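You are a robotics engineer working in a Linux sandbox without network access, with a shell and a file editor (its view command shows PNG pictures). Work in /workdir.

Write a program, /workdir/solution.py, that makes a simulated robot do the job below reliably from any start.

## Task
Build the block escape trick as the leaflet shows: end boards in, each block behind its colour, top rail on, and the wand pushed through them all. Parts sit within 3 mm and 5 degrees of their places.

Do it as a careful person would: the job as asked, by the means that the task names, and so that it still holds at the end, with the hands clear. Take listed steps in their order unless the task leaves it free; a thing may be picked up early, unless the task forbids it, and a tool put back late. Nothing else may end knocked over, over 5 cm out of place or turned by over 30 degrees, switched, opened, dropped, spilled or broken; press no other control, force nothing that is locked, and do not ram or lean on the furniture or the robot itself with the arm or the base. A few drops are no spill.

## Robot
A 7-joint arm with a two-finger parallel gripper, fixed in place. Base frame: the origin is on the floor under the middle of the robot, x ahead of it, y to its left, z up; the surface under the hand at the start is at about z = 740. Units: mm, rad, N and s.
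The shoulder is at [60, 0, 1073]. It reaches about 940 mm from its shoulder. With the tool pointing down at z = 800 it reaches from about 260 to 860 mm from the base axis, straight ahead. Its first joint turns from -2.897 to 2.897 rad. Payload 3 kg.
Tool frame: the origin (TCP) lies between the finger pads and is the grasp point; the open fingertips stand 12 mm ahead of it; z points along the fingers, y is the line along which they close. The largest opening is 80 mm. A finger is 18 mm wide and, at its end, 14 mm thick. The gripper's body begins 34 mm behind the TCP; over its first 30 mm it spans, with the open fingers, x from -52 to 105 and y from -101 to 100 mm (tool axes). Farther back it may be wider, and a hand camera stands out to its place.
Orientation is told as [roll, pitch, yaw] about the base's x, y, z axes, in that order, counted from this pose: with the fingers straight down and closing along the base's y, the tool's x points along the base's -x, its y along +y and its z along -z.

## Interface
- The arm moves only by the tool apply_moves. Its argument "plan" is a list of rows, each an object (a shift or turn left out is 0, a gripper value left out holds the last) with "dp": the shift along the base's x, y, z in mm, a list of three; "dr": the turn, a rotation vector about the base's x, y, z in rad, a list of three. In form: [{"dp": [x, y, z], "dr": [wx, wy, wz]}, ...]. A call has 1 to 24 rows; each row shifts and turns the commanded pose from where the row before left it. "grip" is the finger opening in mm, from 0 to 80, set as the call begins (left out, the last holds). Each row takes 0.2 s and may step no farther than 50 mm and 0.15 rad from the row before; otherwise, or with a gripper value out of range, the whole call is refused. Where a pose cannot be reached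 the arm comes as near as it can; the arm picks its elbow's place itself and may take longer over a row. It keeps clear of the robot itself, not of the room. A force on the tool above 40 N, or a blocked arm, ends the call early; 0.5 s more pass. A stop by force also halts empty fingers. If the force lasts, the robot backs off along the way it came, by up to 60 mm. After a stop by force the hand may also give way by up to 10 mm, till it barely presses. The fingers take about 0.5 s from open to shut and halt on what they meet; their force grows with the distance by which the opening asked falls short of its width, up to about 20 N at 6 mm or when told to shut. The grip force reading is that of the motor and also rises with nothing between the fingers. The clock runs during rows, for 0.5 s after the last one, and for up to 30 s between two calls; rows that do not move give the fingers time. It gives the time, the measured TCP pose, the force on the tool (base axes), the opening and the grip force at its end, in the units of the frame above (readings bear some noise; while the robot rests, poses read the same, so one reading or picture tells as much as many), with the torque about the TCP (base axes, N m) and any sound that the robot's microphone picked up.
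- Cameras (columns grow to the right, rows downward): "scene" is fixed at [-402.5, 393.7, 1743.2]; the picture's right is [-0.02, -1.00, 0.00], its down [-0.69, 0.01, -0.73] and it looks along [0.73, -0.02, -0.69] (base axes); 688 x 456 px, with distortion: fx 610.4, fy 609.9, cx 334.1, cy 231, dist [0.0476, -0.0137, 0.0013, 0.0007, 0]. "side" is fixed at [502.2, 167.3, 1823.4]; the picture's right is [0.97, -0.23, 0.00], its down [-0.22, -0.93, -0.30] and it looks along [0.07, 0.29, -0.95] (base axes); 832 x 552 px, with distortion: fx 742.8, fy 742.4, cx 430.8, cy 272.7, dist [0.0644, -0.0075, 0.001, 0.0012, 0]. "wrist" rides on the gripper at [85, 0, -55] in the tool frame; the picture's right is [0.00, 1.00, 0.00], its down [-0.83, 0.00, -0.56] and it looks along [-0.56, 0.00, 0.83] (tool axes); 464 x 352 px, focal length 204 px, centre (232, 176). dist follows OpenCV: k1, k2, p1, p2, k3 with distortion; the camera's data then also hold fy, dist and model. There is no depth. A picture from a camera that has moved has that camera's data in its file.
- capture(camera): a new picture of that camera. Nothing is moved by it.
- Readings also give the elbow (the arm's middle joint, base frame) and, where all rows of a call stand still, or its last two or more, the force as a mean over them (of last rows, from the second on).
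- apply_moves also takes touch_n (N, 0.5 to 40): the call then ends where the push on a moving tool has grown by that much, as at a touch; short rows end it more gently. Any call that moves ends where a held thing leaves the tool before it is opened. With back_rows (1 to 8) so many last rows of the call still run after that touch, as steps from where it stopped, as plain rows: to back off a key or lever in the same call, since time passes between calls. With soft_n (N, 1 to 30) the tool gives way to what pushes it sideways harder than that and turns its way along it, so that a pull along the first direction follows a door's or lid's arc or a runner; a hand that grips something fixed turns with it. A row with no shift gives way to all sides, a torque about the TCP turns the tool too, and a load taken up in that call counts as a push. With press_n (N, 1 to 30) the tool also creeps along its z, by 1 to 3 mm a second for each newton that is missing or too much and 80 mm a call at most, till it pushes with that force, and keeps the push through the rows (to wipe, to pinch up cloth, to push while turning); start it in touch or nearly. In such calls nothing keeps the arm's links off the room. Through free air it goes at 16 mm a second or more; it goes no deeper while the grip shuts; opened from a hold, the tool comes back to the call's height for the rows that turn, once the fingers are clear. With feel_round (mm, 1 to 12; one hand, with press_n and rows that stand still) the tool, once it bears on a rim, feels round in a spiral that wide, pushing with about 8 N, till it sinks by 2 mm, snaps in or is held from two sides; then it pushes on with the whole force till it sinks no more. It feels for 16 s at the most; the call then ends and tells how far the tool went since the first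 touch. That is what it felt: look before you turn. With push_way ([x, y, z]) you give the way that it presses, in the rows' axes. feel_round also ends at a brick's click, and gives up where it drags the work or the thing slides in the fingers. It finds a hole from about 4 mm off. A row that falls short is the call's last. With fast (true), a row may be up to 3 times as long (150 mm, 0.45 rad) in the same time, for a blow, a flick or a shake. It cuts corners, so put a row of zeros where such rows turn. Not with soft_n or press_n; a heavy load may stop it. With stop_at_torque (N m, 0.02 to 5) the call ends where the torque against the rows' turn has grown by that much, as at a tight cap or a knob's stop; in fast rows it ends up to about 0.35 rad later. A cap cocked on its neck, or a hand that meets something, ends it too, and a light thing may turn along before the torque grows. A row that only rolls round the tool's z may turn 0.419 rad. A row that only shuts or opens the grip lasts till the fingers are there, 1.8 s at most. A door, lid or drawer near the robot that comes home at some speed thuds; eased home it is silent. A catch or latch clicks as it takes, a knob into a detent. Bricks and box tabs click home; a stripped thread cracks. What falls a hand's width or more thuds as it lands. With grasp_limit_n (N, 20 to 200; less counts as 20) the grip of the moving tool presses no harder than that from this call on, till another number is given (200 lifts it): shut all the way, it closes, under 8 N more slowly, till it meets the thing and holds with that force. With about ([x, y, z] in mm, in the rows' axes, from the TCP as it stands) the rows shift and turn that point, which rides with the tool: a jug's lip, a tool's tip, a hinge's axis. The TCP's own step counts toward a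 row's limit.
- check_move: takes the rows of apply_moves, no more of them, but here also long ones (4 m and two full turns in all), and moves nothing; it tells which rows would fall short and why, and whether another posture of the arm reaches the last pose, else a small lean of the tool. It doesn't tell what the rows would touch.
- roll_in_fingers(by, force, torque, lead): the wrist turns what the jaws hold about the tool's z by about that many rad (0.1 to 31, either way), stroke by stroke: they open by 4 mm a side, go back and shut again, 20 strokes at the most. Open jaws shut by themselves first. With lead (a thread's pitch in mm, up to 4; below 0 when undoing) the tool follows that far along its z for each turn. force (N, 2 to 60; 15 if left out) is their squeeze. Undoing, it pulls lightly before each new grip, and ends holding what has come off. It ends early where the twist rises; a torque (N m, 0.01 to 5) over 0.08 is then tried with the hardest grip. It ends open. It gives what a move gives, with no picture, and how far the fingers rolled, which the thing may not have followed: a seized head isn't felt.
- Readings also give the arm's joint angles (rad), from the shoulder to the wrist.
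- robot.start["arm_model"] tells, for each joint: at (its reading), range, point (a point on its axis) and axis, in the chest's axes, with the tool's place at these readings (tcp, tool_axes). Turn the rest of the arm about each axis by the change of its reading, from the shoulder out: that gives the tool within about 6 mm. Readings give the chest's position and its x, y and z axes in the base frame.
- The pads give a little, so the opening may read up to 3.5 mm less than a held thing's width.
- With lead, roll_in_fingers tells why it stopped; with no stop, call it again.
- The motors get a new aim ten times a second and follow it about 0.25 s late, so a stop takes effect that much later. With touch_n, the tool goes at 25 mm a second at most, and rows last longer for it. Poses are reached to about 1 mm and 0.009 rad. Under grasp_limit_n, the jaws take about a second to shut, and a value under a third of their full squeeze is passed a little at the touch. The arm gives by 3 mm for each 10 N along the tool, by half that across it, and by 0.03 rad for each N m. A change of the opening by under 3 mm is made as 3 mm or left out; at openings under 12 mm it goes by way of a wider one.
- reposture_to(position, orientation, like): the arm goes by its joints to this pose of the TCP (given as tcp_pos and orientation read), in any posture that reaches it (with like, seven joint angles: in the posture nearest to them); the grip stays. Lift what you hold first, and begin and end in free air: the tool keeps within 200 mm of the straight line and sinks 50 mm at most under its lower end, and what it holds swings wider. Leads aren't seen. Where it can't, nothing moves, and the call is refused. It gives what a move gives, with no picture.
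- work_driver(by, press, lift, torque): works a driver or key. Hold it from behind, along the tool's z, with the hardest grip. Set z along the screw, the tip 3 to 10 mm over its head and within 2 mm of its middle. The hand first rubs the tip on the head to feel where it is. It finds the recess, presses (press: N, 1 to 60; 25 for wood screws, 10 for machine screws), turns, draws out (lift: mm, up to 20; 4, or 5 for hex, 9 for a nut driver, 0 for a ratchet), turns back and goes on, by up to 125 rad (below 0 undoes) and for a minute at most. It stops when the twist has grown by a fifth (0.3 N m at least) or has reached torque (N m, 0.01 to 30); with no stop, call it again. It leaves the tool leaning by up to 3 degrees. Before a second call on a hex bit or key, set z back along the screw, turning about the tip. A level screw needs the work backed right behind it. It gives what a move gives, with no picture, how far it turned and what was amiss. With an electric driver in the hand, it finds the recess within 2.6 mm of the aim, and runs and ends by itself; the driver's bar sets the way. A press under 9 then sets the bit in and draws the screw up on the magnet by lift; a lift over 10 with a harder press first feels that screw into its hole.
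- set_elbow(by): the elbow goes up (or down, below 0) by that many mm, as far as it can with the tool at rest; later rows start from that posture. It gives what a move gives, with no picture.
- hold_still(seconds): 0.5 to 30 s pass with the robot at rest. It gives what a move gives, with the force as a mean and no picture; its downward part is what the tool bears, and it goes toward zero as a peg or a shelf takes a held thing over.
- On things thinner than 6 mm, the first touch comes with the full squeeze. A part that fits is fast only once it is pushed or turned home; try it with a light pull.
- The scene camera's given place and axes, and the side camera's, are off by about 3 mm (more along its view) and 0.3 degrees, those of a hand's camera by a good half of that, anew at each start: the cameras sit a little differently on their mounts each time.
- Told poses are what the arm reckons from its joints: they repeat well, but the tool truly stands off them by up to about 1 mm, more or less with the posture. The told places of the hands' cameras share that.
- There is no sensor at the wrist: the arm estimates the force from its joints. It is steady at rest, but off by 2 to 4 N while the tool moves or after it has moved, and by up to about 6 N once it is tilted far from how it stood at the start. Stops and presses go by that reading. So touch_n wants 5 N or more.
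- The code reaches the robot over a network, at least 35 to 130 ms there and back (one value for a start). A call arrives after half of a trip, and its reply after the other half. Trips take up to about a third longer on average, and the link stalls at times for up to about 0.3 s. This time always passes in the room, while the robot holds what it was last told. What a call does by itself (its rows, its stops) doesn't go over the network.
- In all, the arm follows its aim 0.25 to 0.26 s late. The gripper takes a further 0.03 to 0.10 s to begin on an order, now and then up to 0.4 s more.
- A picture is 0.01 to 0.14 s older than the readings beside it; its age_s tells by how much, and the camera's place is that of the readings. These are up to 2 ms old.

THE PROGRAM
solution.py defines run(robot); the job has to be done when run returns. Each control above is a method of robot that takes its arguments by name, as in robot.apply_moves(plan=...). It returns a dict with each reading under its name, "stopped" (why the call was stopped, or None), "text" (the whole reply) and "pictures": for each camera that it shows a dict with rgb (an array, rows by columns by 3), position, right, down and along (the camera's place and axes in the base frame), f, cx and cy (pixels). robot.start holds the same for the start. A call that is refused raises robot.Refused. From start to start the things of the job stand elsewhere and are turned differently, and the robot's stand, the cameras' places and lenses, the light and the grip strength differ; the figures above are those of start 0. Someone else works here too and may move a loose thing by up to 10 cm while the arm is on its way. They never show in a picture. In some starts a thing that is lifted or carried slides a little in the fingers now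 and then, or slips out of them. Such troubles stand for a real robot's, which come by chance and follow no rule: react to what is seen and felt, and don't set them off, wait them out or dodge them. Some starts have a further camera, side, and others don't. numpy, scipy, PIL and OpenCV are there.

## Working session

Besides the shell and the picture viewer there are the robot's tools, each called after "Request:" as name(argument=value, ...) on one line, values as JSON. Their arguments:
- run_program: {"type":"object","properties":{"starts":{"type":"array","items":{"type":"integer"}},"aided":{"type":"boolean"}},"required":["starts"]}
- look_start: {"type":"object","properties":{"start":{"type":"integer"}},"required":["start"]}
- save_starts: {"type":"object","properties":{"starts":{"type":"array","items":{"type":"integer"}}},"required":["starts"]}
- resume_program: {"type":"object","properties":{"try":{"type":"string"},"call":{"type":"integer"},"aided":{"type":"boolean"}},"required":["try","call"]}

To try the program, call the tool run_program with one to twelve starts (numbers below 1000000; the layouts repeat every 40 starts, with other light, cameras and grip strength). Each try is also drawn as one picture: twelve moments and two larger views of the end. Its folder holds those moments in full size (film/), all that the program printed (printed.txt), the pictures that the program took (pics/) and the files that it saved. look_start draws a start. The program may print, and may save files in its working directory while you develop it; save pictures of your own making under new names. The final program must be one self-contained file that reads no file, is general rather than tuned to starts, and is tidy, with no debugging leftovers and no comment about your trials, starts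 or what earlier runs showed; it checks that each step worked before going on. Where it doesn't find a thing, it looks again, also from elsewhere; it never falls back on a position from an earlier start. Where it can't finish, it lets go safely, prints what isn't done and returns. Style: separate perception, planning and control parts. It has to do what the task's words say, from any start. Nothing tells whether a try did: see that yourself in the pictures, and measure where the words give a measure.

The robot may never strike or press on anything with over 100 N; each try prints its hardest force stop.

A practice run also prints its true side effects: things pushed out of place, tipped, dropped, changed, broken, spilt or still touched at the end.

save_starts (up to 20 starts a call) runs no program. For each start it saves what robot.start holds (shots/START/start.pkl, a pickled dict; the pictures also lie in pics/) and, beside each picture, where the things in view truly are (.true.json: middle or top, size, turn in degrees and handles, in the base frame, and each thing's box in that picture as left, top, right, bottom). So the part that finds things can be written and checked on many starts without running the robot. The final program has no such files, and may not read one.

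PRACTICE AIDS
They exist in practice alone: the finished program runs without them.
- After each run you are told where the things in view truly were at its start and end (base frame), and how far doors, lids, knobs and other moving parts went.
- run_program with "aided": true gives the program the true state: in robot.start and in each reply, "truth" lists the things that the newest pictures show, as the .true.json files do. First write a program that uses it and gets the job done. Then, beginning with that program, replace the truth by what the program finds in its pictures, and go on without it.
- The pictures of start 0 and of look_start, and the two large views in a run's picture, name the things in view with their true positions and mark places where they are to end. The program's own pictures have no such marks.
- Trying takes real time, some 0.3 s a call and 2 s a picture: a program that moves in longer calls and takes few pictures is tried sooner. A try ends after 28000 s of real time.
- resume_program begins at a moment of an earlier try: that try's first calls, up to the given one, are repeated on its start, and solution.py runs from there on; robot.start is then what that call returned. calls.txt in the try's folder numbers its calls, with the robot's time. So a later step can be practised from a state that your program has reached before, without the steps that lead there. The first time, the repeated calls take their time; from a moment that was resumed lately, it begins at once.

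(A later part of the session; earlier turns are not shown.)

```bash
cd /workdir; cat src/10_geometry.py src/15_shapes.py
```

```text
"""Builds the block escape trick: end boards, blocks, top rail, wand.

Geometry    poses, boxes, and the shapes of the parts and of the hand
Perception  finds things in pictures and fits their shapes to the edges seen
Planning    chooses grasps, places, viewpoints and paths that are clear and within reach
Control     moves the arm, and runs and checks the steps of the job

Lengths are in mm, angles in rad; a pose is a 4 x 4 matrix in the base frame.
"""
import contextlib
import functools
import itertools

import cv2
import numpy as np
from scipy.spatial import ConvexHull
from scipy.spatial.transform import Rotation


# ======================================================================================
# Geometry
# ======================================================================================

X, Y, Z = np.eye(3)
DEG = np.pi / 180
TABLE = 740.0


def unit(v):
    return v / np.maximum(np.linalg.norm(v, axis=-1, keepdims=True), 1e-9)


def wrap(angle, period=2 * np.pi):
    return (angle + period / 2) % period - period / 2


def shift(x=0.0, y=0.0, z=0.0):
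    pose = np.eye(4)
    pose[:3, 3] = x, y, z
    return pose


def turn(rotation_vector):
    pose = np.eye(4)
    pose[:3, :3] = cv2.Rodrigues(np.asarray(rotation_vector, float))[0]
    return pose


def upright(x, y, z, yaw):
    return shift(x, y, z) @ turn(Z * yaw)


def frame(x_axis, y_axis, z_axis, origin):
    pose = np.eye(4)
    pose[:3] = np.column_stack([x_axis, y_axis, z_axis, origin])
    return pose


def inverse(pose):
    return np.linalg.inv(pose)


def carry(pose, points):
    return np.asarray(points, float) @ pose[:3, :3].T + pose[:3, 3]


def yaw_of(pose):
    return np.arctan2(pose[1, 0], pose[0, 0])


def difference(start, end):
    """The shift and the rotation vector, in base axes, that lead from one pose to another."""
    return end[:3, 3] - start[:3, 3], Rotation.from_matrix(end[:3, :3] @ start[:3, :3].T).as_rotvec()


def displaced(pose, move, spin):
    """The pose, shifted and turned about its own origin."""
    result = turn(spin) @ pose
    result[:3, 3] = pose[:3, 3] + move
    return result


def moved(poses, offsets):
    result = np.array(poses)
    result[..., :3, 3] += offsets
    return result


def apart(a, b):
    """The distance and the angle between two poses."""
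    move, spin = difference(a, b)
    return np.linalg.norm(move), np.linalg.norm(spin)


class Boxes:
    """A set of oriented boxes."""

    def __init__(self, poses=(), halves=()):
        self.poses = np.reshape(poses, (-1, 4, 4)).astype(float)
        self.halves = np.reshape(halves, (-1, 3)).astype(float)

    @staticmethod
    def spanning(*spans):
        """Boxes given as (x0, x1, y0, y1, z0, z1)."""
        spans = np.reshape(spans, (-1, 3, 2))
        return Boxes([shift(*s.mean(1)) for s in spans], np.ptp(spans, axis=2) / 2)

    @staticmethod
    def rod(x0, x1, radius):
        """A round bar along x, as an octagon."""
        slab = Boxes.spanning((x0, x1, -radius, radius, -0.4 * radius, 0.4 * radius))
        return sum((slab.at(turn(X * k * np.pi / 4)) for k in range(4)), Boxes())

    def __add__(self, other):
        return Boxes(np.concatenate([self.poses, other.poses]), np.concatenate([self.halves, other.halves]))

    def at(self, pose):
        return Boxes(pose @ self.poses, self.halves)

    def grown(self, margin):
        return Boxes(self.poses, np.maximum(self.halves + margin, 0.01))

    def corners(self):
        signs = np.array(list(itertools.product((-1, 1), repeat=3)))
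        local = signs * self.halves[:, None]
        return (local @ self.poses[:, :3, :3].transpose(0, 2, 1) + self.poses[:, None, :3, 3]).reshape(-1, 3)

    def hide(self, points, eye):
        """Which of the points cannot be seen from the eye."""
        axes, centres = self.poses[:, :3, :3], self.poses[:, None, :3, 3]
        origin, ray = (points - centres) @ axes, (eye - points) @ axes
        ray[np.abs(ray) < 1e-9] = 1e-9
        a, b = (-self.halves[:, None] - origin) / ray, (self.halves[:, None] - origin) / ray
        enter, leave = np.minimum(a, b).max(2), np.maximum(a, b).min(2)
        return ((enter < leave) & (leave > 0) & (enter < 1)).any(0)

    def clearance(self, poses, others, far=30.0):
        """For these boxes at each of the poses, the gap to the others, up to far."""
        poses = np.reshape(poses, (-1, 4, 4))
        result = np.full(len(poses), far, np.float32)
        into_others = inverse(others.poses)[:, :3].astype(np.float32)
        own_halves, other_halves = self.halves.T.astype(np.float32), others.halves.T.astype(np.float32)
        reach = np.linalg.norm(own_halves, axis=0)[:, None] + np.float32(far)
        for first in range(0, len(poses), 400):
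            mine = (poses[first:first + 400, None] @ self.poses).astype(np.float32)
            offsets = np.array([mine[..., 3] @ into_others[:, axis].T for axis in range(3)])
            outside = np.maximum(np.abs(offsets) - other_halves[:, None, None], 0)
            n, m, k = np.nonzero((outside * outside).sum(0) < reach ** 2)
            axes = np.ascontiguousarray((into_others[k, :, :3] @ mine[n, m, :3, :3]).T)
            np.minimum.at(result, first + n, separation(axes, offsets[:, n, m, k], own_halves[:, m], other_halves[:, k]))
        return result


def separation(axes, offset, a, b):
    """The widest gap along any separating axis between boxes of halves a, given in the frames of boxes of halves b."""
    size, one, two = np.abs(axes), [1, 2, 0], [2, 0, 1]
    along_a = np.abs((axes * offset).sum(1)) - a - (size * b).sum(1)
    along_b = np.abs(offset) - b - (size * a[:, None]).sum(0)
    across = (np.abs(offset[two] * axes[:, one] - offset[one] * axes[:, two]) - b[one] * size[:, two] - b[two] * size[:, one]
              - a[one, None] * size[two] - a[two, None] * size[one] - 0.01) / np.sqrt(np.maximum(1 - axes * axes, 1e-6))
    return np.maximum(np.maximum(along_a, along_b).max(0), across.max((0, 1)))


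# The hand, in the tool frame.
TOOL_DOWN = np.diag([-1.0, 1.0, -1.0, 1.0])
CAMERA_TILT = np.arcsin(0.563)
CAMERA_MOUNT = frame(Y, [-np.cos(CAMERA_TILT), 0, -np.sin(CAMERA_TILT)],
                     [-np.sin(CAMERA_TILT), 0, np.cos(CAMERA_TILT)], [85, 0, -55])
HAND_BODY = (Boxes.spanning((-28, 28, -101, 101, -100, -36), (-52, 0, -40, 40, -100, -44),
                            (28, 80, -15, 15, -110, -66), (-55, 55, -55, 55, -290, -100))
             + Boxes.spanning((-22, 22, -14, 14, -34, -5)).at(CAMERA_MOUNT))
PALM = Boxes.spanning((-28, 21, -101, 101, -100, -36))  # as the camera sees it, past its rounded edge
MAX_GAP = 80.0


def fingers(gap, wider=0.0):
    """The fingers at an opening, or all the room that they take between it and a wider one."""
    g, h = gap / 2, (gap + wider) / 2
    one = Boxes.spanning((-9, 9, g, h + 14, -9, 12), (-10.5, 10.5, g + 2, h + 20, -19, -9),
                         (-10.5, 10.5, g + 5, h + 27, -36, -19))
    return one + one.at(turn(Z * np.pi))


def tool_pose(position, yaw, pitch=0.0, roll=0.0):
    """A pose of the tool; a pitch above 0 raises the camera's side."""
    return shift(*position) @ turn(Z * yaw) @ turn(Y * pitch) @ turn(X * roll) @ TOOL_DOWN
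# What a camera sees of a thing is told by samples: points on its edges, and spots of known colour.
# A sample has a worth where just one of its two faces is seen (outline), and one where both are (crease).
SAMPLE = np.dtype([('point', 'f4', 3), ('tangent', 'f4', 3), ('face', 'f4', 3), ('other', 'f4', 3),
                   ('radius', 'f4'), ('outline', 'f4'), ('crease', 'f4')])


def samples(points, tangent, face, other, radius=0.0, outline=1.0, crease=0.5):
    result = np.zeros(len(points), SAMPLE)
    result['point'] = points - radius * (np.asarray(face) + other)
    for key, value in zip(SAMPLE.names[1:], (tangent, face, other, radius, outline, crease)):
        result[key] = value
    return result


def line(start, end, step, *faces, **kind):
    count = max(2, round(np.linalg.norm(end - start) / step))
    shares = (np.arange(count)[:, None] + 0.7) / (count + 0.4)
    return samples(start + shares * (end - start), unit(end - start), *faces, **kind)


def ring(centre, face, radius, count, rounding=0.0):
    """A circle on a face or, with a rounding, the end of a rod."""
    angles = (np.arange(count)[:, None] + 0.5) * 2 * np.pi / count
    out = np.cos(angles) * Y + np.sin(angles) * np.cross(face, Y)
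    return samples(centre + radius * out, np.cross(face, out), face, out if rounding else face, rounding,
                   crease=0.0 if rounding else 1.0)


def rectangle(length, width, x=0.0):
    return np.array([(-1, -1), (1, -1), (1, 1), (-1, 1)]) * (length / 2, width / 2) + (x, 0)


def sides(polygon):
    """The sides of a polygon as (start, end, normal); the normals point out if it runs anticlockwise."""
    corners = np.column_stack([polygon, np.zeros(len(polygon))])
    return [(a, b, np.cross(unit(b - a), Z)) for a, b in zip(corners, np.roll(corners, -1, 0))]


def rim(polygon, z, step, face=Z, **kind):
    return np.concatenate([line(a + Z * z, b + Z * z, step, face, out, **kind) for a, b, out in sides(polygon)])


def border(polygon, z, step, face=Z):
    """A rim that counts only while its face is seen."""
    return np.concatenate([line(a + Z * z, b + Z * z, step, face, face, crease=1.0) for a, b, _ in sides(polygon)])


def prism(polygon, height, step, radius=1.0):
    walls = sides(polygon)
    edges = [rim(polygon, way * height / 2, step, way * Z, radius=radius) for way in (-1, 1)]
    for (_, corner, out), (_, _, next_out) in zip(walls, walls[1:] + walls[:1]):
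        convex = float(np.cross(out, next_out)[2] > 0)
        edges.append(line(corner - Z * height / 2, corner + Z * height / 2, step, out, next_out,
                          radius=radius * convex, outline=convex))
    return np.concatenate(edges)


def spots(xs, ys, zs, face=Z, worth=1.0):
    return samples(np.array(list(itertools.product(xs, ys, zs)), float), 0, face, face, crease=worth)


def halo(edges, distance):
    """Spots just outside the outline, where the thing's own colour speaks against it."""
    points = edges['point'] + distance * (edges['face'] + edges['other'])
    return samples(points, 0, edges['face'], edges['other'], outline=-1.0, crease=0.0)


def placed(group, pose):
    group = group.copy()
    group['point'] = carry(pose, group['point'])
    for key in ('tangent', 'face', 'other'):
        group[key] = group[key] @ pose[:3, :3].T
    return group


class Shape:
    """A kind of thing.

    solids bound it; edges and colours are its samples, and telling weighs the colours against the edges.
    It looks the same after half a turn about each of the flips.
    Its rests are the directions in it that may point up when it lies flat; its leans, when it is propped on something.
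    Its lookalikes are the changes of pose that leave most of its edges where they were.
    It is searched for on a grid of that step, and counts as seen from the least rating on.
    """

    def __init__(self, solids, edges, colours, step, least, flips=(Z,), rests=(Z,), leans=(), telling=0.5):
        self.solids, self.step, self.least = solids, step, least
        self.edges = np.concatenate(edges)
        self.colours = {name: np.concatenate(groups) for name, groups in colours.items()}
        self.colour_worth = telling * len(self.edges) / sum(map(len, self.colours.values()))
        self.symmetries = [np.eye(4)] + [turn(axis * np.pi) for axis in flips]
        self.rests, self.leans = ([self.standing(unit(up)) for up in ups] for ups in (rests, leans))
        self.radius = np.linalg.norm(solids.corners(), axis=1).max()
        self.lookalikes, self.convex = [np.eye(4)], len(solids.poses) == 1

    def standing(self, up):
        """The pose in which that direction points up, and the lowest corner is at the height 0."""
        pose = turn(unit(np.cross(up, Z)) * np.arccos(up[2]))
        return shift(z=-self.solids.at(pose).corners()[:, 2].min()) @ pose

    def nearest(self, pose, other):
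        """Of the poses that symmetry makes the same as this one, that which is turned most like the other."""
        return max((pose @ symmetry for symmetry in self.symmetries), key=lambda p: np.sum(p[:3, :3] * other[:3, :3]))

    def distance(self, pose, other):
        return apart(self.nearest(pose, other), other)


ROUNDING = 1.7  # samples on rounded edges lie up to this deep in their solids


def joined(members, step, least):
    """One shape made of several, given with their poses, less the samples that are hidden from most sides."""
    solids = sum((shape.solids.at(pose) for shape, pose in members), Boxes())
    eyes = [300 * np.array([np.cos(side), np.sin(side), 1.3]) for side in np.arange(8) * np.pi / 4]

    def exposed(group, pose):
        group = placed(group, pose)
        return group[np.mean([solids.grown(-ROUNDING).hide(group['point'], eye) for eye in eyes], axis=0) < 0.7]

    colours = {}
    for shape, pose in members:
        for colour, group in shape.colours.items():
            colours.setdefault(colour, []).append(exposed(group, pose))
    return Shape(solids, [exposed(shape.edges, pose) for shape, pose in members], colours, step, least, flips=(), telling=1.0)


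QUARTER = np.pi / 2
CUBE, PITCH = 32.0, 36.0
POCKET_X = (np.arange(6) - 2.5) * PITCH
SLOT_X, DOT_Y, PLINTH_TOP = 117.5, -33.0, 15.0
SHOULDER_Z = 14.5
WAND_END, WAND_RADIUS, WAND_BAND = 147.0, 6.0, 112.0
LONG_LEANS = [Z + slope * X for slope in (0.09, 0.18, 0.29, 0.42)]

# How high the parts sit in the plinth's frame.
BLOCK_Z, BOARD_Z = PLINTH_TOP + 11, PLINTH_TOP + 16
RAIL_Z, WAND_Z = BOARD_Z + SHOULDER_Z + 6.2, BLOCK_Z - 1


def bore(centre, length):
    """The chamfered mouths of a hole for the wand."""
    return np.concatenate([ring(centre + way * X * (length / 2 - depth), way * X, radius, count)
                           for way in (-1, 1) for radius, depth, count in ((6.9, 1.4, 18), (8.4, 0, 8))])


def block_shape(colour):
    edges = prism(rectangle(CUBE, CUBE), CUBE, 4)
    faces = [placed(spots((-10, 10), (-10, 10), [CUBE / 2]), turn(r * QUARTER)) for r in (0 * X, X, 2 * X, -X, Y, -Y)]
    shape = Shape(Boxes([shift()], [CUBE / 2] * 3), [edges, bore(0 * X, CUBE)],
                  {colour: faces + [halo(prism(rectangle(CUBE, CUBE), CUBE, 16), 6)]}, step=8, least=0.22,
                  flips=(X, Y, Z), rests=(Z, X), leans=(Z + 0.4 * Y, Z + Y, Z + 0.4 * X, Z + X, X + 0.4 * Z), telling=2.5)
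    shape.symmetries += [symmetry @ turn(X * QUARTER) for symmetry in shape.symmetries]
    shape.lookalikes += [turn(Y * QUARTER), turn(Z * QUARTER)]
    return shape


def board_shape():
    half = [(22, -28.5), (22, SHOULDER_Z), (10, SHOULDER_Z), (10, 28.5)]
    edges = placed(prism(np.array(half + [(-y, z) for y, z in half[::-1]]), 12, 4, 1.4), frame(Y, Z, X, (0, 0, 0)))
    faces = [spots([0], (-16, 16), [SHOULDER_Z]), spots([0], (-5, 5), [28.5])]
    for way in (-1, 1):
        faces += [spots([6 * way], (-15, 15), (-20, -5, 9), way * X), spots([6 * way], [0], [20], way * X),
                  spots([0], [22 * way], (-18, -4, 9), way * Y)]
    return Shape(Boxes.spanning((-6, 6, -22, 22, -28.5, SHOULDER_Z), (-6, 6, -10, 10, SHOULDER_Z, 28.5)),
                 [edges, bore(Z * (BLOCK_Z - BOARD_Z), 12)], {'oak': faces}, step=5, least=0.15,
                 rests=(Z, X, Y), leans=[X + slope * axis for axis in (Y, Z) for slope in (-0.8, -0.35, 0.35, 0.8)], telling=0.3)


def rail_shape():
    edges = prism(rectangle(268, 38), 12, 7)
    mortises = [border(rectangle(14, 22, x), way * 6, 3, way * Z) for x in (-SLOT_X, SLOT_X) for way in (-1, 1)]
    along = np.linspace(-100, 100, 8)
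    faces = [spots(along, (-10, 10), [6 * way], way * Z) for way in (-1, 1)]
    faces += [spots(along, [19 * way], [0], way * Y) for way in (-1, 1)]
    return Shape(Boxes.spanning((-134, 134, -19, 19, -6, 6)), [edges] + mortises,
                 {'teak': faces + [halo(edges[3::8], 7)]}, step=8, least=0.3, flips=(X, Y, Z),
                 rests=(Z, Y), leans=LONG_LEANS + [Z + 0.35 * Y, Z + 0.8 * Y])


def wand_shape():
    r = WAND_RADIUS
    edges = [line(r * (a + b) - X * (WAND_END - r), r * (a + b) + X * (WAND_END - r), 6, a, b, radius=r, crease=0.0)
             for a in (Y, -Y) for b in (Z, -Z)]
    for way in (-1, 1):
        band = ring(way * X * WAND_BAND, X, r, 16)
        band['face'] = band['other'] = unit(band['point'] * (0, 1, 1))
        edges += [band, ring(way * X * WAND_END, way * X, r, 32, rounding=3.7)]

    def core(xs, ys=(0,), worth=1.0):
        return [spots(end * np.array(xs), ys, [0], way * Z, worth) for way in (-1, 1) for end in (-1, 1)]

    colours = {'black': core(np.linspace(7, 105, 8), worth=1.5), 'white': core([130], (-16, 16), -1.5),
               'ivory': core(np.linspace(116, 144, 8), worth=1.5) + core((151, 154), worth=-1.5)}
    shape = Shape(Boxes.rod(-WAND_END, WAND_END, r), edges, colours, step=7, least=0.22, leans=LONG_LEANS)
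    shape.symmetries = [flip @ turn(X * roll * DEG) for flip in shape.symmetries for roll in range(0, 360, 10)]
    shape.convex = True
    return shape


def plinth_shape(dots=('vivid',) * 6):
    top = rim(rectangle(274, 94), PLINTH_TOP, 10, radius=1.6)
    edges = [top, rim(rectangle(214.6, 34.6)[::-1], PLINTH_TOP, 9, radius=1.0)]
    edges += [rim(rectangle(14.6, 46.6, x)[::-1], PLINTH_TOP, 5, radius=1.0) for x in (-SLOT_X, SLOT_X)]
    edges += [ring(np.array([x, DOT_Y, PLINTH_TOP + 0.2]), Z, 7.9, 14) for x in POCKET_X]
    wood = [spots(np.linspace(-125, 125, 8), [33], [PLINTH_TOP]), spots((-122, 122), [-35], [PLINTH_TOP]),
            spots(POCKET_X, [0], [PLINTH_TOP]), halo(top[2::5], 14)]
    colours = {'walnut': wood}
    for x, colour in zip(POCKET_X, dots):
        colours.setdefault(colour, []).append(spots([x], [DOT_Y], [PLINTH_TOP], worth=3.0))
    shape = Shape(Boxes.spanning((-140, 140, -50, 50, -15, PLINTH_TOP)), edges, colours, step=16, least=0.3, flips=())
    shape.lookalikes = [shift(x) @ turn(Z * angle) for x in (0, -PITCH, PITCH) for angle in (0, np.pi)]
    return shape


def tray_shape(length, width, felt, *fittings):
    """A shallow tray; its origin is on the table."""
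    x, y, wall, height = length / 2, width / 2, 6, 12.5
    solids = Boxes.spanning((-x, x, -y, y, 0, 6), (-x, wall - x, -y, y, 0, height), (x - wall, x, -y, y, 0, height),
                            (-x, x, -y, wall - y, 0, height), (-x, x, y - wall, y, 0, height), *fittings)
    outer = rim(rectangle(length, width), height, 12)
    floor = spots(np.linspace(18 - x, x - 18, 6), np.linspace(15 - y, y - 15, 5), [6])
    return Shape(solids, [outer, border(rectangle(length - 2 * wall, width - 2 * wall), height, 12)],
                 {felt: [floor, halo(outer[1::4], 8)]}, step=20, least=0.25)


def basket_shape():
    """The washing basket with its load; its origin is on the table."""
    outer = rim(rectangle(300, 230), 85, 14)
    outer = outer[(np.abs(outer['point'][:, :2]) < (125, 90)).any(1)]
    lip = halo(outer[::2], -5)
    return Shape(Boxes.spanning((-150, 150, -115, 115, 0, 85), (-130, 130, -95, 95, 85, 148)), [outer],
                 {'grey': [samples(lip['point'] + 5 * Z, 0, Z, Z, crease=1.0), halo(outer[1::3], 12)],
                  'red': [spots((-50, 0, 50), (-35, 35), [70])]}, step=30, least=0.35)


def leaflet_shape():
    """The leaflet on its stand; its origin is on the table, under the middle of its lower edge."""
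    sheet = turn(X * 63 * DEG) @ shift(y=148.5)
    outer = rim(rectangle(420, 297), 0, 16)
    paper = [spots(np.linspace(-195, 195, 7), np.linspace(-135, 135, 6), [0]), halo(outer[2::4], 18)]
    return Shape(Boxes.spanning((-210, 210, -148.5, 148.5, -3, 0)).at(sheet) + Boxes.spanning((-210, 210, 70, 193, 0, 135)),
                 [placed(outer, sheet)], {'white': [placed(group, sheet) for group in paper]}, step=40, least=0.4, flips=())


BLOCKS = {colour: block_shape(colour) for colour in ('yellow', 'red', 'green', 'blue', 'orange', 'purple')}
BOARD, RAIL, WAND, PLINTH = board_shape(), rail_shape(), wand_shape(), plinth_shape()
BLOCK_TRAY = tray_shape(220, 215, 'grey')
WAND_TRAY = tray_shape(320, 115, 'baize', (-91, -79, -45, 45, 6, 16), (79, 91, -45, 45, 6, 16))
BASKET, LEAFLET = basket_shape(), leaflet_shape()
```

```bash
cd /workdir; cat src/20_perception.py
```

```text
# ======================================================================================
# Perception
# ======================================================================================

LINEAR = ((np.arange(256) / 255) ** 2.2).astype(np.float32)
DARKEST = 0.004
OAK = np.array([1.48, 1.0, 0.49], np.float32)

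# Colour in white light; how much white glare may add to it; its spread; its least and greatest log brightness.
PALETTE = {
    'yellow': ((1.0, 0.7, 0.025), 0.1, 0.04, -3, 9),
    'red': ((1.0, 0.048, 0.06), 0.3, 0.045, -4, 9),
    'green': ((0.11, 1.0, 0.27), 0.25, 0.045, -4.3, 9),
    'blue': ((0.033, 0.17, 1.0), 0.4, 0.05, -4, 9),
    'orange': ((1.0, 0.23, 0.018), 0.12, 0.035, -3.5, 9),
    'purple': ((0.41, 0.15, 1.0), 0.5, 0.045, -3.5, 9),
    'oak': ((1.0, 0.625, 0.26), 0.25, 0.035, -2.5, 9),
    'teak': ((1.0, 0.49, 0.15), 0.05, 0.03, -2.5, 0.7),
    'walnut': ((1.0, 0.46, 0.26), 2.5, 0.035, -3.5, -0.5),
    'baize': ((0.25, 1.0, 0.67), 1.5, 0.05, -9, -1.4),
    'black': ((1.0, 1.0, 1.0), 0.0, 0.05, -9, -1.3),
    'grey': ((1.0, 0.92, 0.75), 9.0, 0.03, -1.8, 9),
    'ivory': ((1.0, 0.88, 0.68), 9.0, 0.04, -1.5, 9),
    'white': ((1.0, 0.95, 0.86), 9.0, 0.035, -0.3, 9),
}


def pick(image, pixels, outside=cv2.BORDER_REPLICATE):
    """The values of an image at these pixels, which have any shape (..., 2)."""
    flat = np.asarray(pixels, np.float32).reshape(-1, 2)
    padded = np.concatenate([flat, np.zeros((1024 - len(flat) % 1024, 2), np.float32)]).reshape(-1, 1024, 2)
    values = cv2.remap(image, padded, None, cv2.INTER_LINEAR, borderMode=outside)
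    return values.reshape((-1,) + image.shape[2:])[:len(flat)].reshape(pixels.shape[:-1] + image.shape[2:])


def blurred(image, sigma):
    return cv2.GaussianBlur(image, (0, 0), sigma)


def chroma(light):
    """Hue and saturation as a point of a plane that has white at its origin."""
    roots = np.sqrt(np.asarray(light, np.float32))
    return roots / roots.sum(-1, keepdims=True) @ np.array([[0.866, 0.5], [-0.866, 0.5], [0, -1]], np.float32)


def hue_chart(colour):
    """How well each cell of the chroma plane suits a colour, with glare on it or warmed by light from the table."""
    light, glare, spread = PALETTE[colour][:3]
    warmths = np.linspace(0, 0.8, 5) if colour in BLOCKS else [0]
    shades = chroma([(np.array(light) + white) * OAK ** warmth
                     for warmth in warmths for white in glare * np.linspace(0, 1, 16) ** 2])
    cells = np.stack(np.meshgrid(*[np.arange(2 * CHART) / CHART - 1] * 2), -1)
    miss = np.min([((cells - shade) ** 2).sum(2) for shade in shades], axis=0)
    return np.exp(-0.5 * miss / spread ** 2).astype(np.float32)


CHART = 80
CHARTS = {colour: hue_chart(colour) for colour in PALETTE}


def colour_cast(views):
    """The colour of the light, from the table, which is the commonest warm colour in the pictures."""
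    light = np.concatenate([view.light[20:220:3, 100:360:3].reshape(-1, 3) for view in views]) + 0.1 * DARKEST
    warmth = np.log(light[:, 1] / light[:, 2])
    table = light[warmth > np.percentile(warmth, 85) - 0.3]
    return np.median(table / table[:, 1:2], axis=0) / OAK


class View:
    """A picture of the hand's camera, with the places of the camera and of the hand with what it holds."""

    def __init__(self, picture, tool, gap, mount, cast=1.0, held=Boxes()):
        axes = np.column_stack([picture[key] for key in ('right', 'down', 'along')])
        self.told = frame(*Rotation.from_matrix(axes).as_matrix().T, picture['position'])
        self.pose = self.told @ mount
        self.tool, self.cast = tool, cast
        self.focal = picture['f']
        self.centre = np.array([picture['cx'], picture['cy']]) - 0.5
        self.light = LINEAR[picture['rgb']]
        self.size = np.array(self.light.shape[1::-1])
        self.hand = (fingers(gap) + PALM + held).at(tool)
        self.free = self.beside_hand()
        self.level = np.median(self.light[self.free > 0].mean(1))

    @property
    def eye(self):
        return self.pose[:3, 3]

    def pixels(self, seen):
        """The pixels of points that are given in the camera's frame."""
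        return seen[..., :2] * (self.focal / np.maximum(seen[..., 2:], 1)) + self.centre.astype(seen.dtype)

    def project(self, points):
        return self.pixels(carry(inverse(self.pose), points))

    def frames(self, pixels, margin=3):
        return ((pixels > margin) & (pixels < self.size - 1 - margin)).all(-1)

    def beside_hand(self):
        free = np.ones(self.light.shape[:2], np.float32)
        for corners in self.project(self.hand.grown(1.0).corners()).reshape(-1, 8, 2):
            cv2.fillConvexPoly(free, cv2.convexHull(np.round(corners).astype(np.int32)), 0)
        return free

    def mismatch(self, points, other, other_points):
        """How unlike some points look here and others look in another view: 0 if alike, 1 if unrelated."""
        a, b = (pick(np.dstack([np.log(blurred(view.light, 0.7) + DARKEST), view.free]), view.project(seen), cv2.BORDER_CONSTANT)
                for view, seen in ((self, points), (other, other_points)))
        both = np.minimum(a[:, 3], b[:, 3]) > 0.99
        if both.sum() < 50:
            return 1.0
        return 1 - np.corrcoef(*((light[both, :3] - light[both, :3].mean(0)).ravel() for light in (a, b)))[0, 1]

    def hues(self):
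        """For each pixel, its cell in the hue charts and its log brightness."""
        light = blurred(self.light, 0.8) / np.float32(self.cast * self.level) + 0.01
        return (chroma(light) + 1) * CHART, np.log(light.mean(2))

    def likeness(self, colour):
        """How well each pixel has that colour, from 0 to 1."""
        if colour == 'vivid':
            return np.max([self.likeness(name) for name in BLOCKS], axis=0)
        cells, brightness = self.hues()
        beyond = brightness - np.clip(brightness, *PALETTE[colour][3:])
        return pick(CHARTS[colour], cells) * np.exp(-0.5 * (beyond / 0.3) ** 2)

    def evidence(self, colour, sigma):
        """A blurred map of a colour or, without one, of the edges' doubled angle; then whether it is in sight."""
        return self.layers(colour, 2 ** (round(2 * np.log2(np.clip(sigma, 0.7, 16))) / 2))

    @functools.lru_cache(maxsize=30)
    def layers(self, colour, sigma):
        if colour:
            layers = [blurred(self.likeness(colour), sigma)]
        else:
            smooth = np.log(blurred(self.light, sigma) + DARKEST)
            dx, dy = (cv2.Sobel(smooth, -1, k, 1 - k, scale=(sigma + 0.5) / 8) for k in (1, 0))
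            xx, xy, yy = ((first * second) @ np.ones(3, np.float32) for first, second in ((dx, dx), (dx, dy), (dy, dy)))
            layers = [layer / (xx + yy + 0.15 ** 2) for layer in (yy - xx, -2 * xy)]
        return cv2.merge([layer * self.free for layer in layers] + [self.free])


def worth_of(group, eyes):
    """The worth of the samples as seen from these eyes, which are given in the same frame."""
    a, b = (eyes @ group[key].T - (group['point'] * group[key]).sum(1) for key in ('face', 'other'))
    squareness = np.minimum(a, b) / np.linalg.norm(eyes, axis=1, keepdims=True)
    return np.clip(4 * squareness - 0.6, 0, 1) * group['crease'] + (a * b < 0) * group['outline']


def rate(shape, poses, views, blur, thin=1, blockers=Boxes()):
    """For each pose: how much the pictures speak for the shape there, and the worth of the samples in sight."""
    gain, sight = np.zeros((2, len(poses)))
    for view in views:
        seen = (inverse(view.pose) @ poses).astype(np.float32)
        depth = seen[:, 2, 3]
        margin = -shape.radius * view.focal / np.maximum(depth, 1)[:, None]
        chosen = np.nonzero((depth > 0) & view.frames(view.pixels(seen[:, :3, 3]), margin))[0]
        for part in np.array_split(chosen, len(chosen) // 1500 + 1) if len(chosen) else ():
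            axes, centres = seen[part, :3, :3], seen[part, None, :3, 3]
            eyes = -(centres @ axes)[:, 0]
            sigma = blur * view.focal / max(np.median(depth[chosen]), 60)
            for colour, group in [(None, shape.edges[::thin]), *shape.colours.items()]:
                points = group['point'] @ axes.transpose(0, 2, 1) + centres
                worth = worth_of(group, eyes) * ~blockers.hide(carry(poses[0], group['point']), view.eye)
                if colour:
                    found = pick(view.evidence(colour, 0.7 * sigma), view.pixels(points), cv2.BORDER_CONSTANT)
                    value = found[..., 0] - (0.7 if colour == 'oak' else 0.35) * (worth > 0) * found[..., 1]
                    worth = worth * shape.colour_worth
                else:
                    run = group['tangent'] @ axes.transpose(0, 2, 1)
                    u, v = (run[..., k] * points[..., 2] - points[..., k] * run[..., 2] for k in (0, 1))
                    size = u * u + v * v + 1e-6
                    out = group['radius'][:, None] * unit(group['face'] + group['other']) @ axes.transpose(0, 2, 1)
                    found = pick(view.evidence(None, sigma), view.pixels(points + out), cv2.BORDER_CONSTANT)
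                    value = ((u * u - v * v) * found[..., 0] + 2 * u * v * found[..., 1]) / size - 0.2 * found[..., 2]
                    worth = worth * thin
                gain[part] += (worth * value).sum(1)
                sight[part] += (np.maximum(worth, 0) * found[..., -1]).sum(1)
    return gain, sight


def spun(poses, changes):
    """Each pose with each change, a shift and then a turn about its own origin, as an array (poses, changes, 4, 4)."""
    result = np.repeat(poses[:, None], len(changes), axis=1)
    result[..., :3, :3] = Rotation.from_rotvec(changes[:, 3:]).as_matrix() @ result[..., :3, :3]
    result[..., :3, 3] += changes[:, :3]
    return result


# Three ways each in which a pose may change, as rows of a shift and a turn.
SLIDING, TIPPING = np.eye(6)[[0, 1, 5]], np.eye(6)[[2, 3, 4]]


def steps_of(shape, freedom, sizes):
    """All mixtures of steps of these sizes in three ways; a turn is measured by how far the shape's corners go."""
    return np.array(list(itertools.product(sizes, repeat=3))) @ freedom / np.repeat([1, shape.radius], 3)


def resting_poses(shape, places, step, rests):
    """Ways for the shape to lie on the table at these places, turned in steps that move its corners by about step."""
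    poses, moves = [], np.column_stack([places, np.full(len(places), TABLE), np.zeros((len(places), 3))])
    for rest in rests:
        halves = shape.distance(rest, turn(Z * np.pi) @ rest)[1] < 0.1
        period = np.pi if halves else 2 * np.pi
        angles = np.linspace(0, period, int(period * max(shape.radius / step, 3)) + 1, endpoint=False)
        poses.append(spun(np.array([turn(Z * angle) @ rest for angle in angles]), moves).reshape(-1, 4, 4))
    return np.concatenate(poses)


def disc(centre, radius, step):
    grid = np.mgrid[-radius:radius + 0.1:step, -radius:radius + 0.1:step].reshape(2, -1).T
    return grid[np.linalg.norm(grid, axis=1) <= radius + 0.1] + centre[:2]


class Ground:
    """The height of the table, or of what stands on it, at each place."""
    CELL, EXTENT = 2.0, 1200.0

    def __init__(self, boxes=Boxes()):
        self.heights = np.full([int(2 * self.EXTENT / self.CELL)] * 2, TABLE, np.float32)
        for corners in sorted(boxes.corners().reshape(-1, 8, 3), key=lambda c: c[:, 2].max()):
            cv2.fillConvexPoly(self.heights, cv2.convexHull(self.cells(corners)), corners[:, 2].max())

    def cells(self, points):
        return np.clip(np.round((points[..., :2] + self.EXTENT) / self.CELL), 0, len(self.heights) - 1).astype(np.int32)

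    def under(self, points):
        cells = self.cells(points)
        return self.heights[cells[..., 1], cells[..., 0]]

    def settle(self, shape, poses):
        """The poses, raised or lowered till the shape lies flat on the ground; long things bridge the gaps."""
        reach = max(shape.solids.halves[0, 0] - 20, 0)
        axis = poses[..., None, :3, 3] + np.arange(-reach, reach + 1, 9)[:, None] * poses[..., None, :3, 0]
        poses[..., 2, 3] = self.under(axis).max(-1) - (poses[..., 2, :3] @ shape.solids.corners().T).min(-1)
        return poses

    def prop(self, shape, poses):
        """The poses, raised or lowered till a corner of the shape stands on the ground."""
        corners = shape.solids.grown(-1).corners() @ poses[:, :3, :3].transpose(0, 2, 1) + poses[:, None, :3, 3]
        poses[:, 2, 3] += (self.under(corners) - corners[..., 2]).max(1) + 1
        return poses


def distinct(shape, poses, gain, count, spacing):
    """The best of the poses, none of them near a better one."""
    order, best = np.argsort(-gain)[:6000], []
    while len(order) and len(best) < count:
        best.append(poses[order[0]])
        change = poses[order] - best[-1]
        unlike = np.abs(change[:, :3, 3]).max(1) + shape.radius * np.abs(change[:, :3, :3]).max((1, 2))
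        order = order[unlike > spacing]
    return np.array(best)


def search(shape, poses, step, views, ground=None, freedoms=(SLIDING,), blockers=Boxes()):
    """The best few of these poses, each improved by ever finer steps in the ways that it is free to change."""
    gain, _ = rate(shape, poses, views, 0.5 * step, 1 + len(shape.edges) // 70, blockers)
    count = np.clip(len(poses) // 200, 8, 600)
    best = distinct(shape, poses, gain, count, 2 * step)
    while step > 0.7:
        step, count = 0.7 * step, max(count // 2, 5)
        for freedom in freedoms:
            tried = spun(best, steps_of(shape, freedom, (0, -step, step)))
            if ground:
                ground.settle(shape, tried)
            gain = rate(shape, tried.reshape(-1, 4, 4), views, 0.5 * step, 2, blockers)[0].reshape(len(best), -1)
            best = tried[range(len(best)), gain.argmax(1)]
        best = distinct(shape, best, gain.max(1), count, 4)
    return best


class Contour:
    """The edges that a shape at a pose shows in a view, and the edges of the picture near them."""

    def __init__(self, shape, pose, view, blockers, reach):
        edges = placed(shape.edges, pose)
        ray = unit(view.eye - edges['point'])
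        facing = np.stack([(ray * edges[key]).sum(1) for key in ('face', 'other')])
        both = facing.min(0) > 0.03
        worth = np.where(both, edges['crease'], edges['outline']) * (facing.max(0) > np.where(edges['crease'], 0.1, 0.03))
        out = edges['face'] + edges['other']
        across = unit(np.cross(ray, edges['tangent']))
        across *= np.where((across * out).sum(1, keepdims=True) < 0, -1, 1)
        points = edges['point'] + edges['radius'][:, None] * np.where(both[:, None], unit(out), across)
        pixels = view.project(points)
        tangents = view.project(points + edges['tangent']) - pixels
        distance = np.linalg.norm(points - view.eye, axis=1)
        keep = (worth > 0) & view.frames(pixels) & (np.linalg.norm(tangents, axis=1) * distance > 0.25 * view.focal)
        keep &= ~(blockers + view.hand.grown(0.7)).hide(points + ray * 1.5, view.eye)
        if not shape.convex:
            keep &= ~shape.solids.at(pose).grown(-0.6).hide(points, view.eye)
        self.view = view
        self.points, self.pixels, self.worth = points[keep], pixels[keep], worth[keep]
        self.tangents = unit(tangents[keep])
        self.normals = self.tangents @ np.array([[0, 1], [-1, 0]])
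        self.offsets, self.strengths = self.steps_across(reach)

    def steps_across(self, reach):
        """How far from each sample the picture has steps of colour (in pixels), and how clear they are."""
        span = np.arange(-reach - 1.5, reach + 1.51, 0.5)
        grid = self.pixels[:, None] + span[:, None] * self.normals[:, None]
        profile = sum(pick(self.view.light, grid + k * self.tangents[:, None]) for k in (-1.3, 0, 1.3)) / 3
        level = profile.mean(1, keepdims=True) + DARKEST
        slope = np.linalg.norm((profile[:, 4:] - profile[:, :-4] + profile[:, 3:-1] - profile[:, 1:-3]) / level, axis=2)
        before, peak, after = slope[:, :-2], slope[:, 1:-1], slope[:, 2:]
        offsets = span[3:-3] + np.clip(0.25 * (after - before) / np.maximum(2 * peak - before - after, 1e-6), -0.3, 0.3)
        return offsets, (peak >= before) * (peak > after) * peak ** 2 / (peak ** 2 + 0.6 ** 2)

    def slopes(self, origin):
        """How the samples move along their normals as the thing moves, and as the camera does."""
        axes = self.view.pose[:3, :3]
        seen = (self.points - self.view.eye) @ axes
        depthwise = -(self.normals * seen[:, :2]).sum(1) / seen[:, 2]
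        own = np.column_stack([self.normals, depthwise]) * self.view.focal / seen[:, 2:]
        base = own @ axes.T
        return np.hstack([base, np.cross(self.points - origin, base), -own, -np.cross(seen, own)])


def slack(shifts, turns, axes=np.eye(3)):
    """The stiffness that holds a pose to within so many mm along, and degrees about, the axes."""
    both = np.kron(np.eye(2), axes)
    return both @ np.diag(np.concatenate([shifts, np.multiply(turns, DEG)]) ** -2.0) @ both.T


RESTING = slack((10, 10, 1), (0.3, 0.3, 10))
ASKEW = slack((10, 10, 6), (15, 15, 10))
RIGID = slack([1e-3] * 3, [1e-4] * 3)


class Fit:
    """The pose of a shape that lays its edges on those of the pictures; the camera's mount may give too."""

    def __init__(self, shape, start, views, stiffness=RESTING, blockers=Boxes(), blur=2.0, mount=RIGID):
        self.pose, self.mount = start, np.zeros(6)
        prior = np.block([[stiffness, np.zeros((6, 6))], [np.zeros((6, 6)), mount]])
        for width in np.geomspace(blur, 0.6, 4 + round(blur)):
            contours = [Contour(shape, self.pose, view, blockers, np.ceil(2.5 * width + 0.5)) for view in views]
            slopes = np.concatenate([c.slopes(self.pose[:3, 3]) for c in contours])
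            offsets, strengths, worth = (np.concatenate([getattr(c, key) for c in contours])
                                         for key in ('offsets', 'strengths', 'worth'))
            so_far = np.concatenate([*difference(start, self.pose), self.mount])
            step = np.zeros(12)
            for _ in range(5):
                chance = strengths * np.exp(-0.5 * ((offsets - (slopes @ step)[:, None]) / width) ** 2)
                found = chance.sum(1)
                aims = (chance * offsets).sum(1) / (found + 1e-9)
                weights = worth * found / (found + 0.3) / max(width, 1.0) ** 2
                information = (slopes.T * weights) @ slopes + prior
                step = np.linalg.solve(information, slopes.T @ (weights * aims) - prior @ so_far)
            self.pose = displaced(self.pose, step[:3], step[3:6])
            self.mount += step[6:]
            for view in views:
                view.pose = view.pose @ shift(*step[6:9]) @ turn(step[9:])
        self.seen = worth.sum()
        self.match = (worth * np.minimum(found, 1)).sum() / max(self.seen, 1e-9)
```

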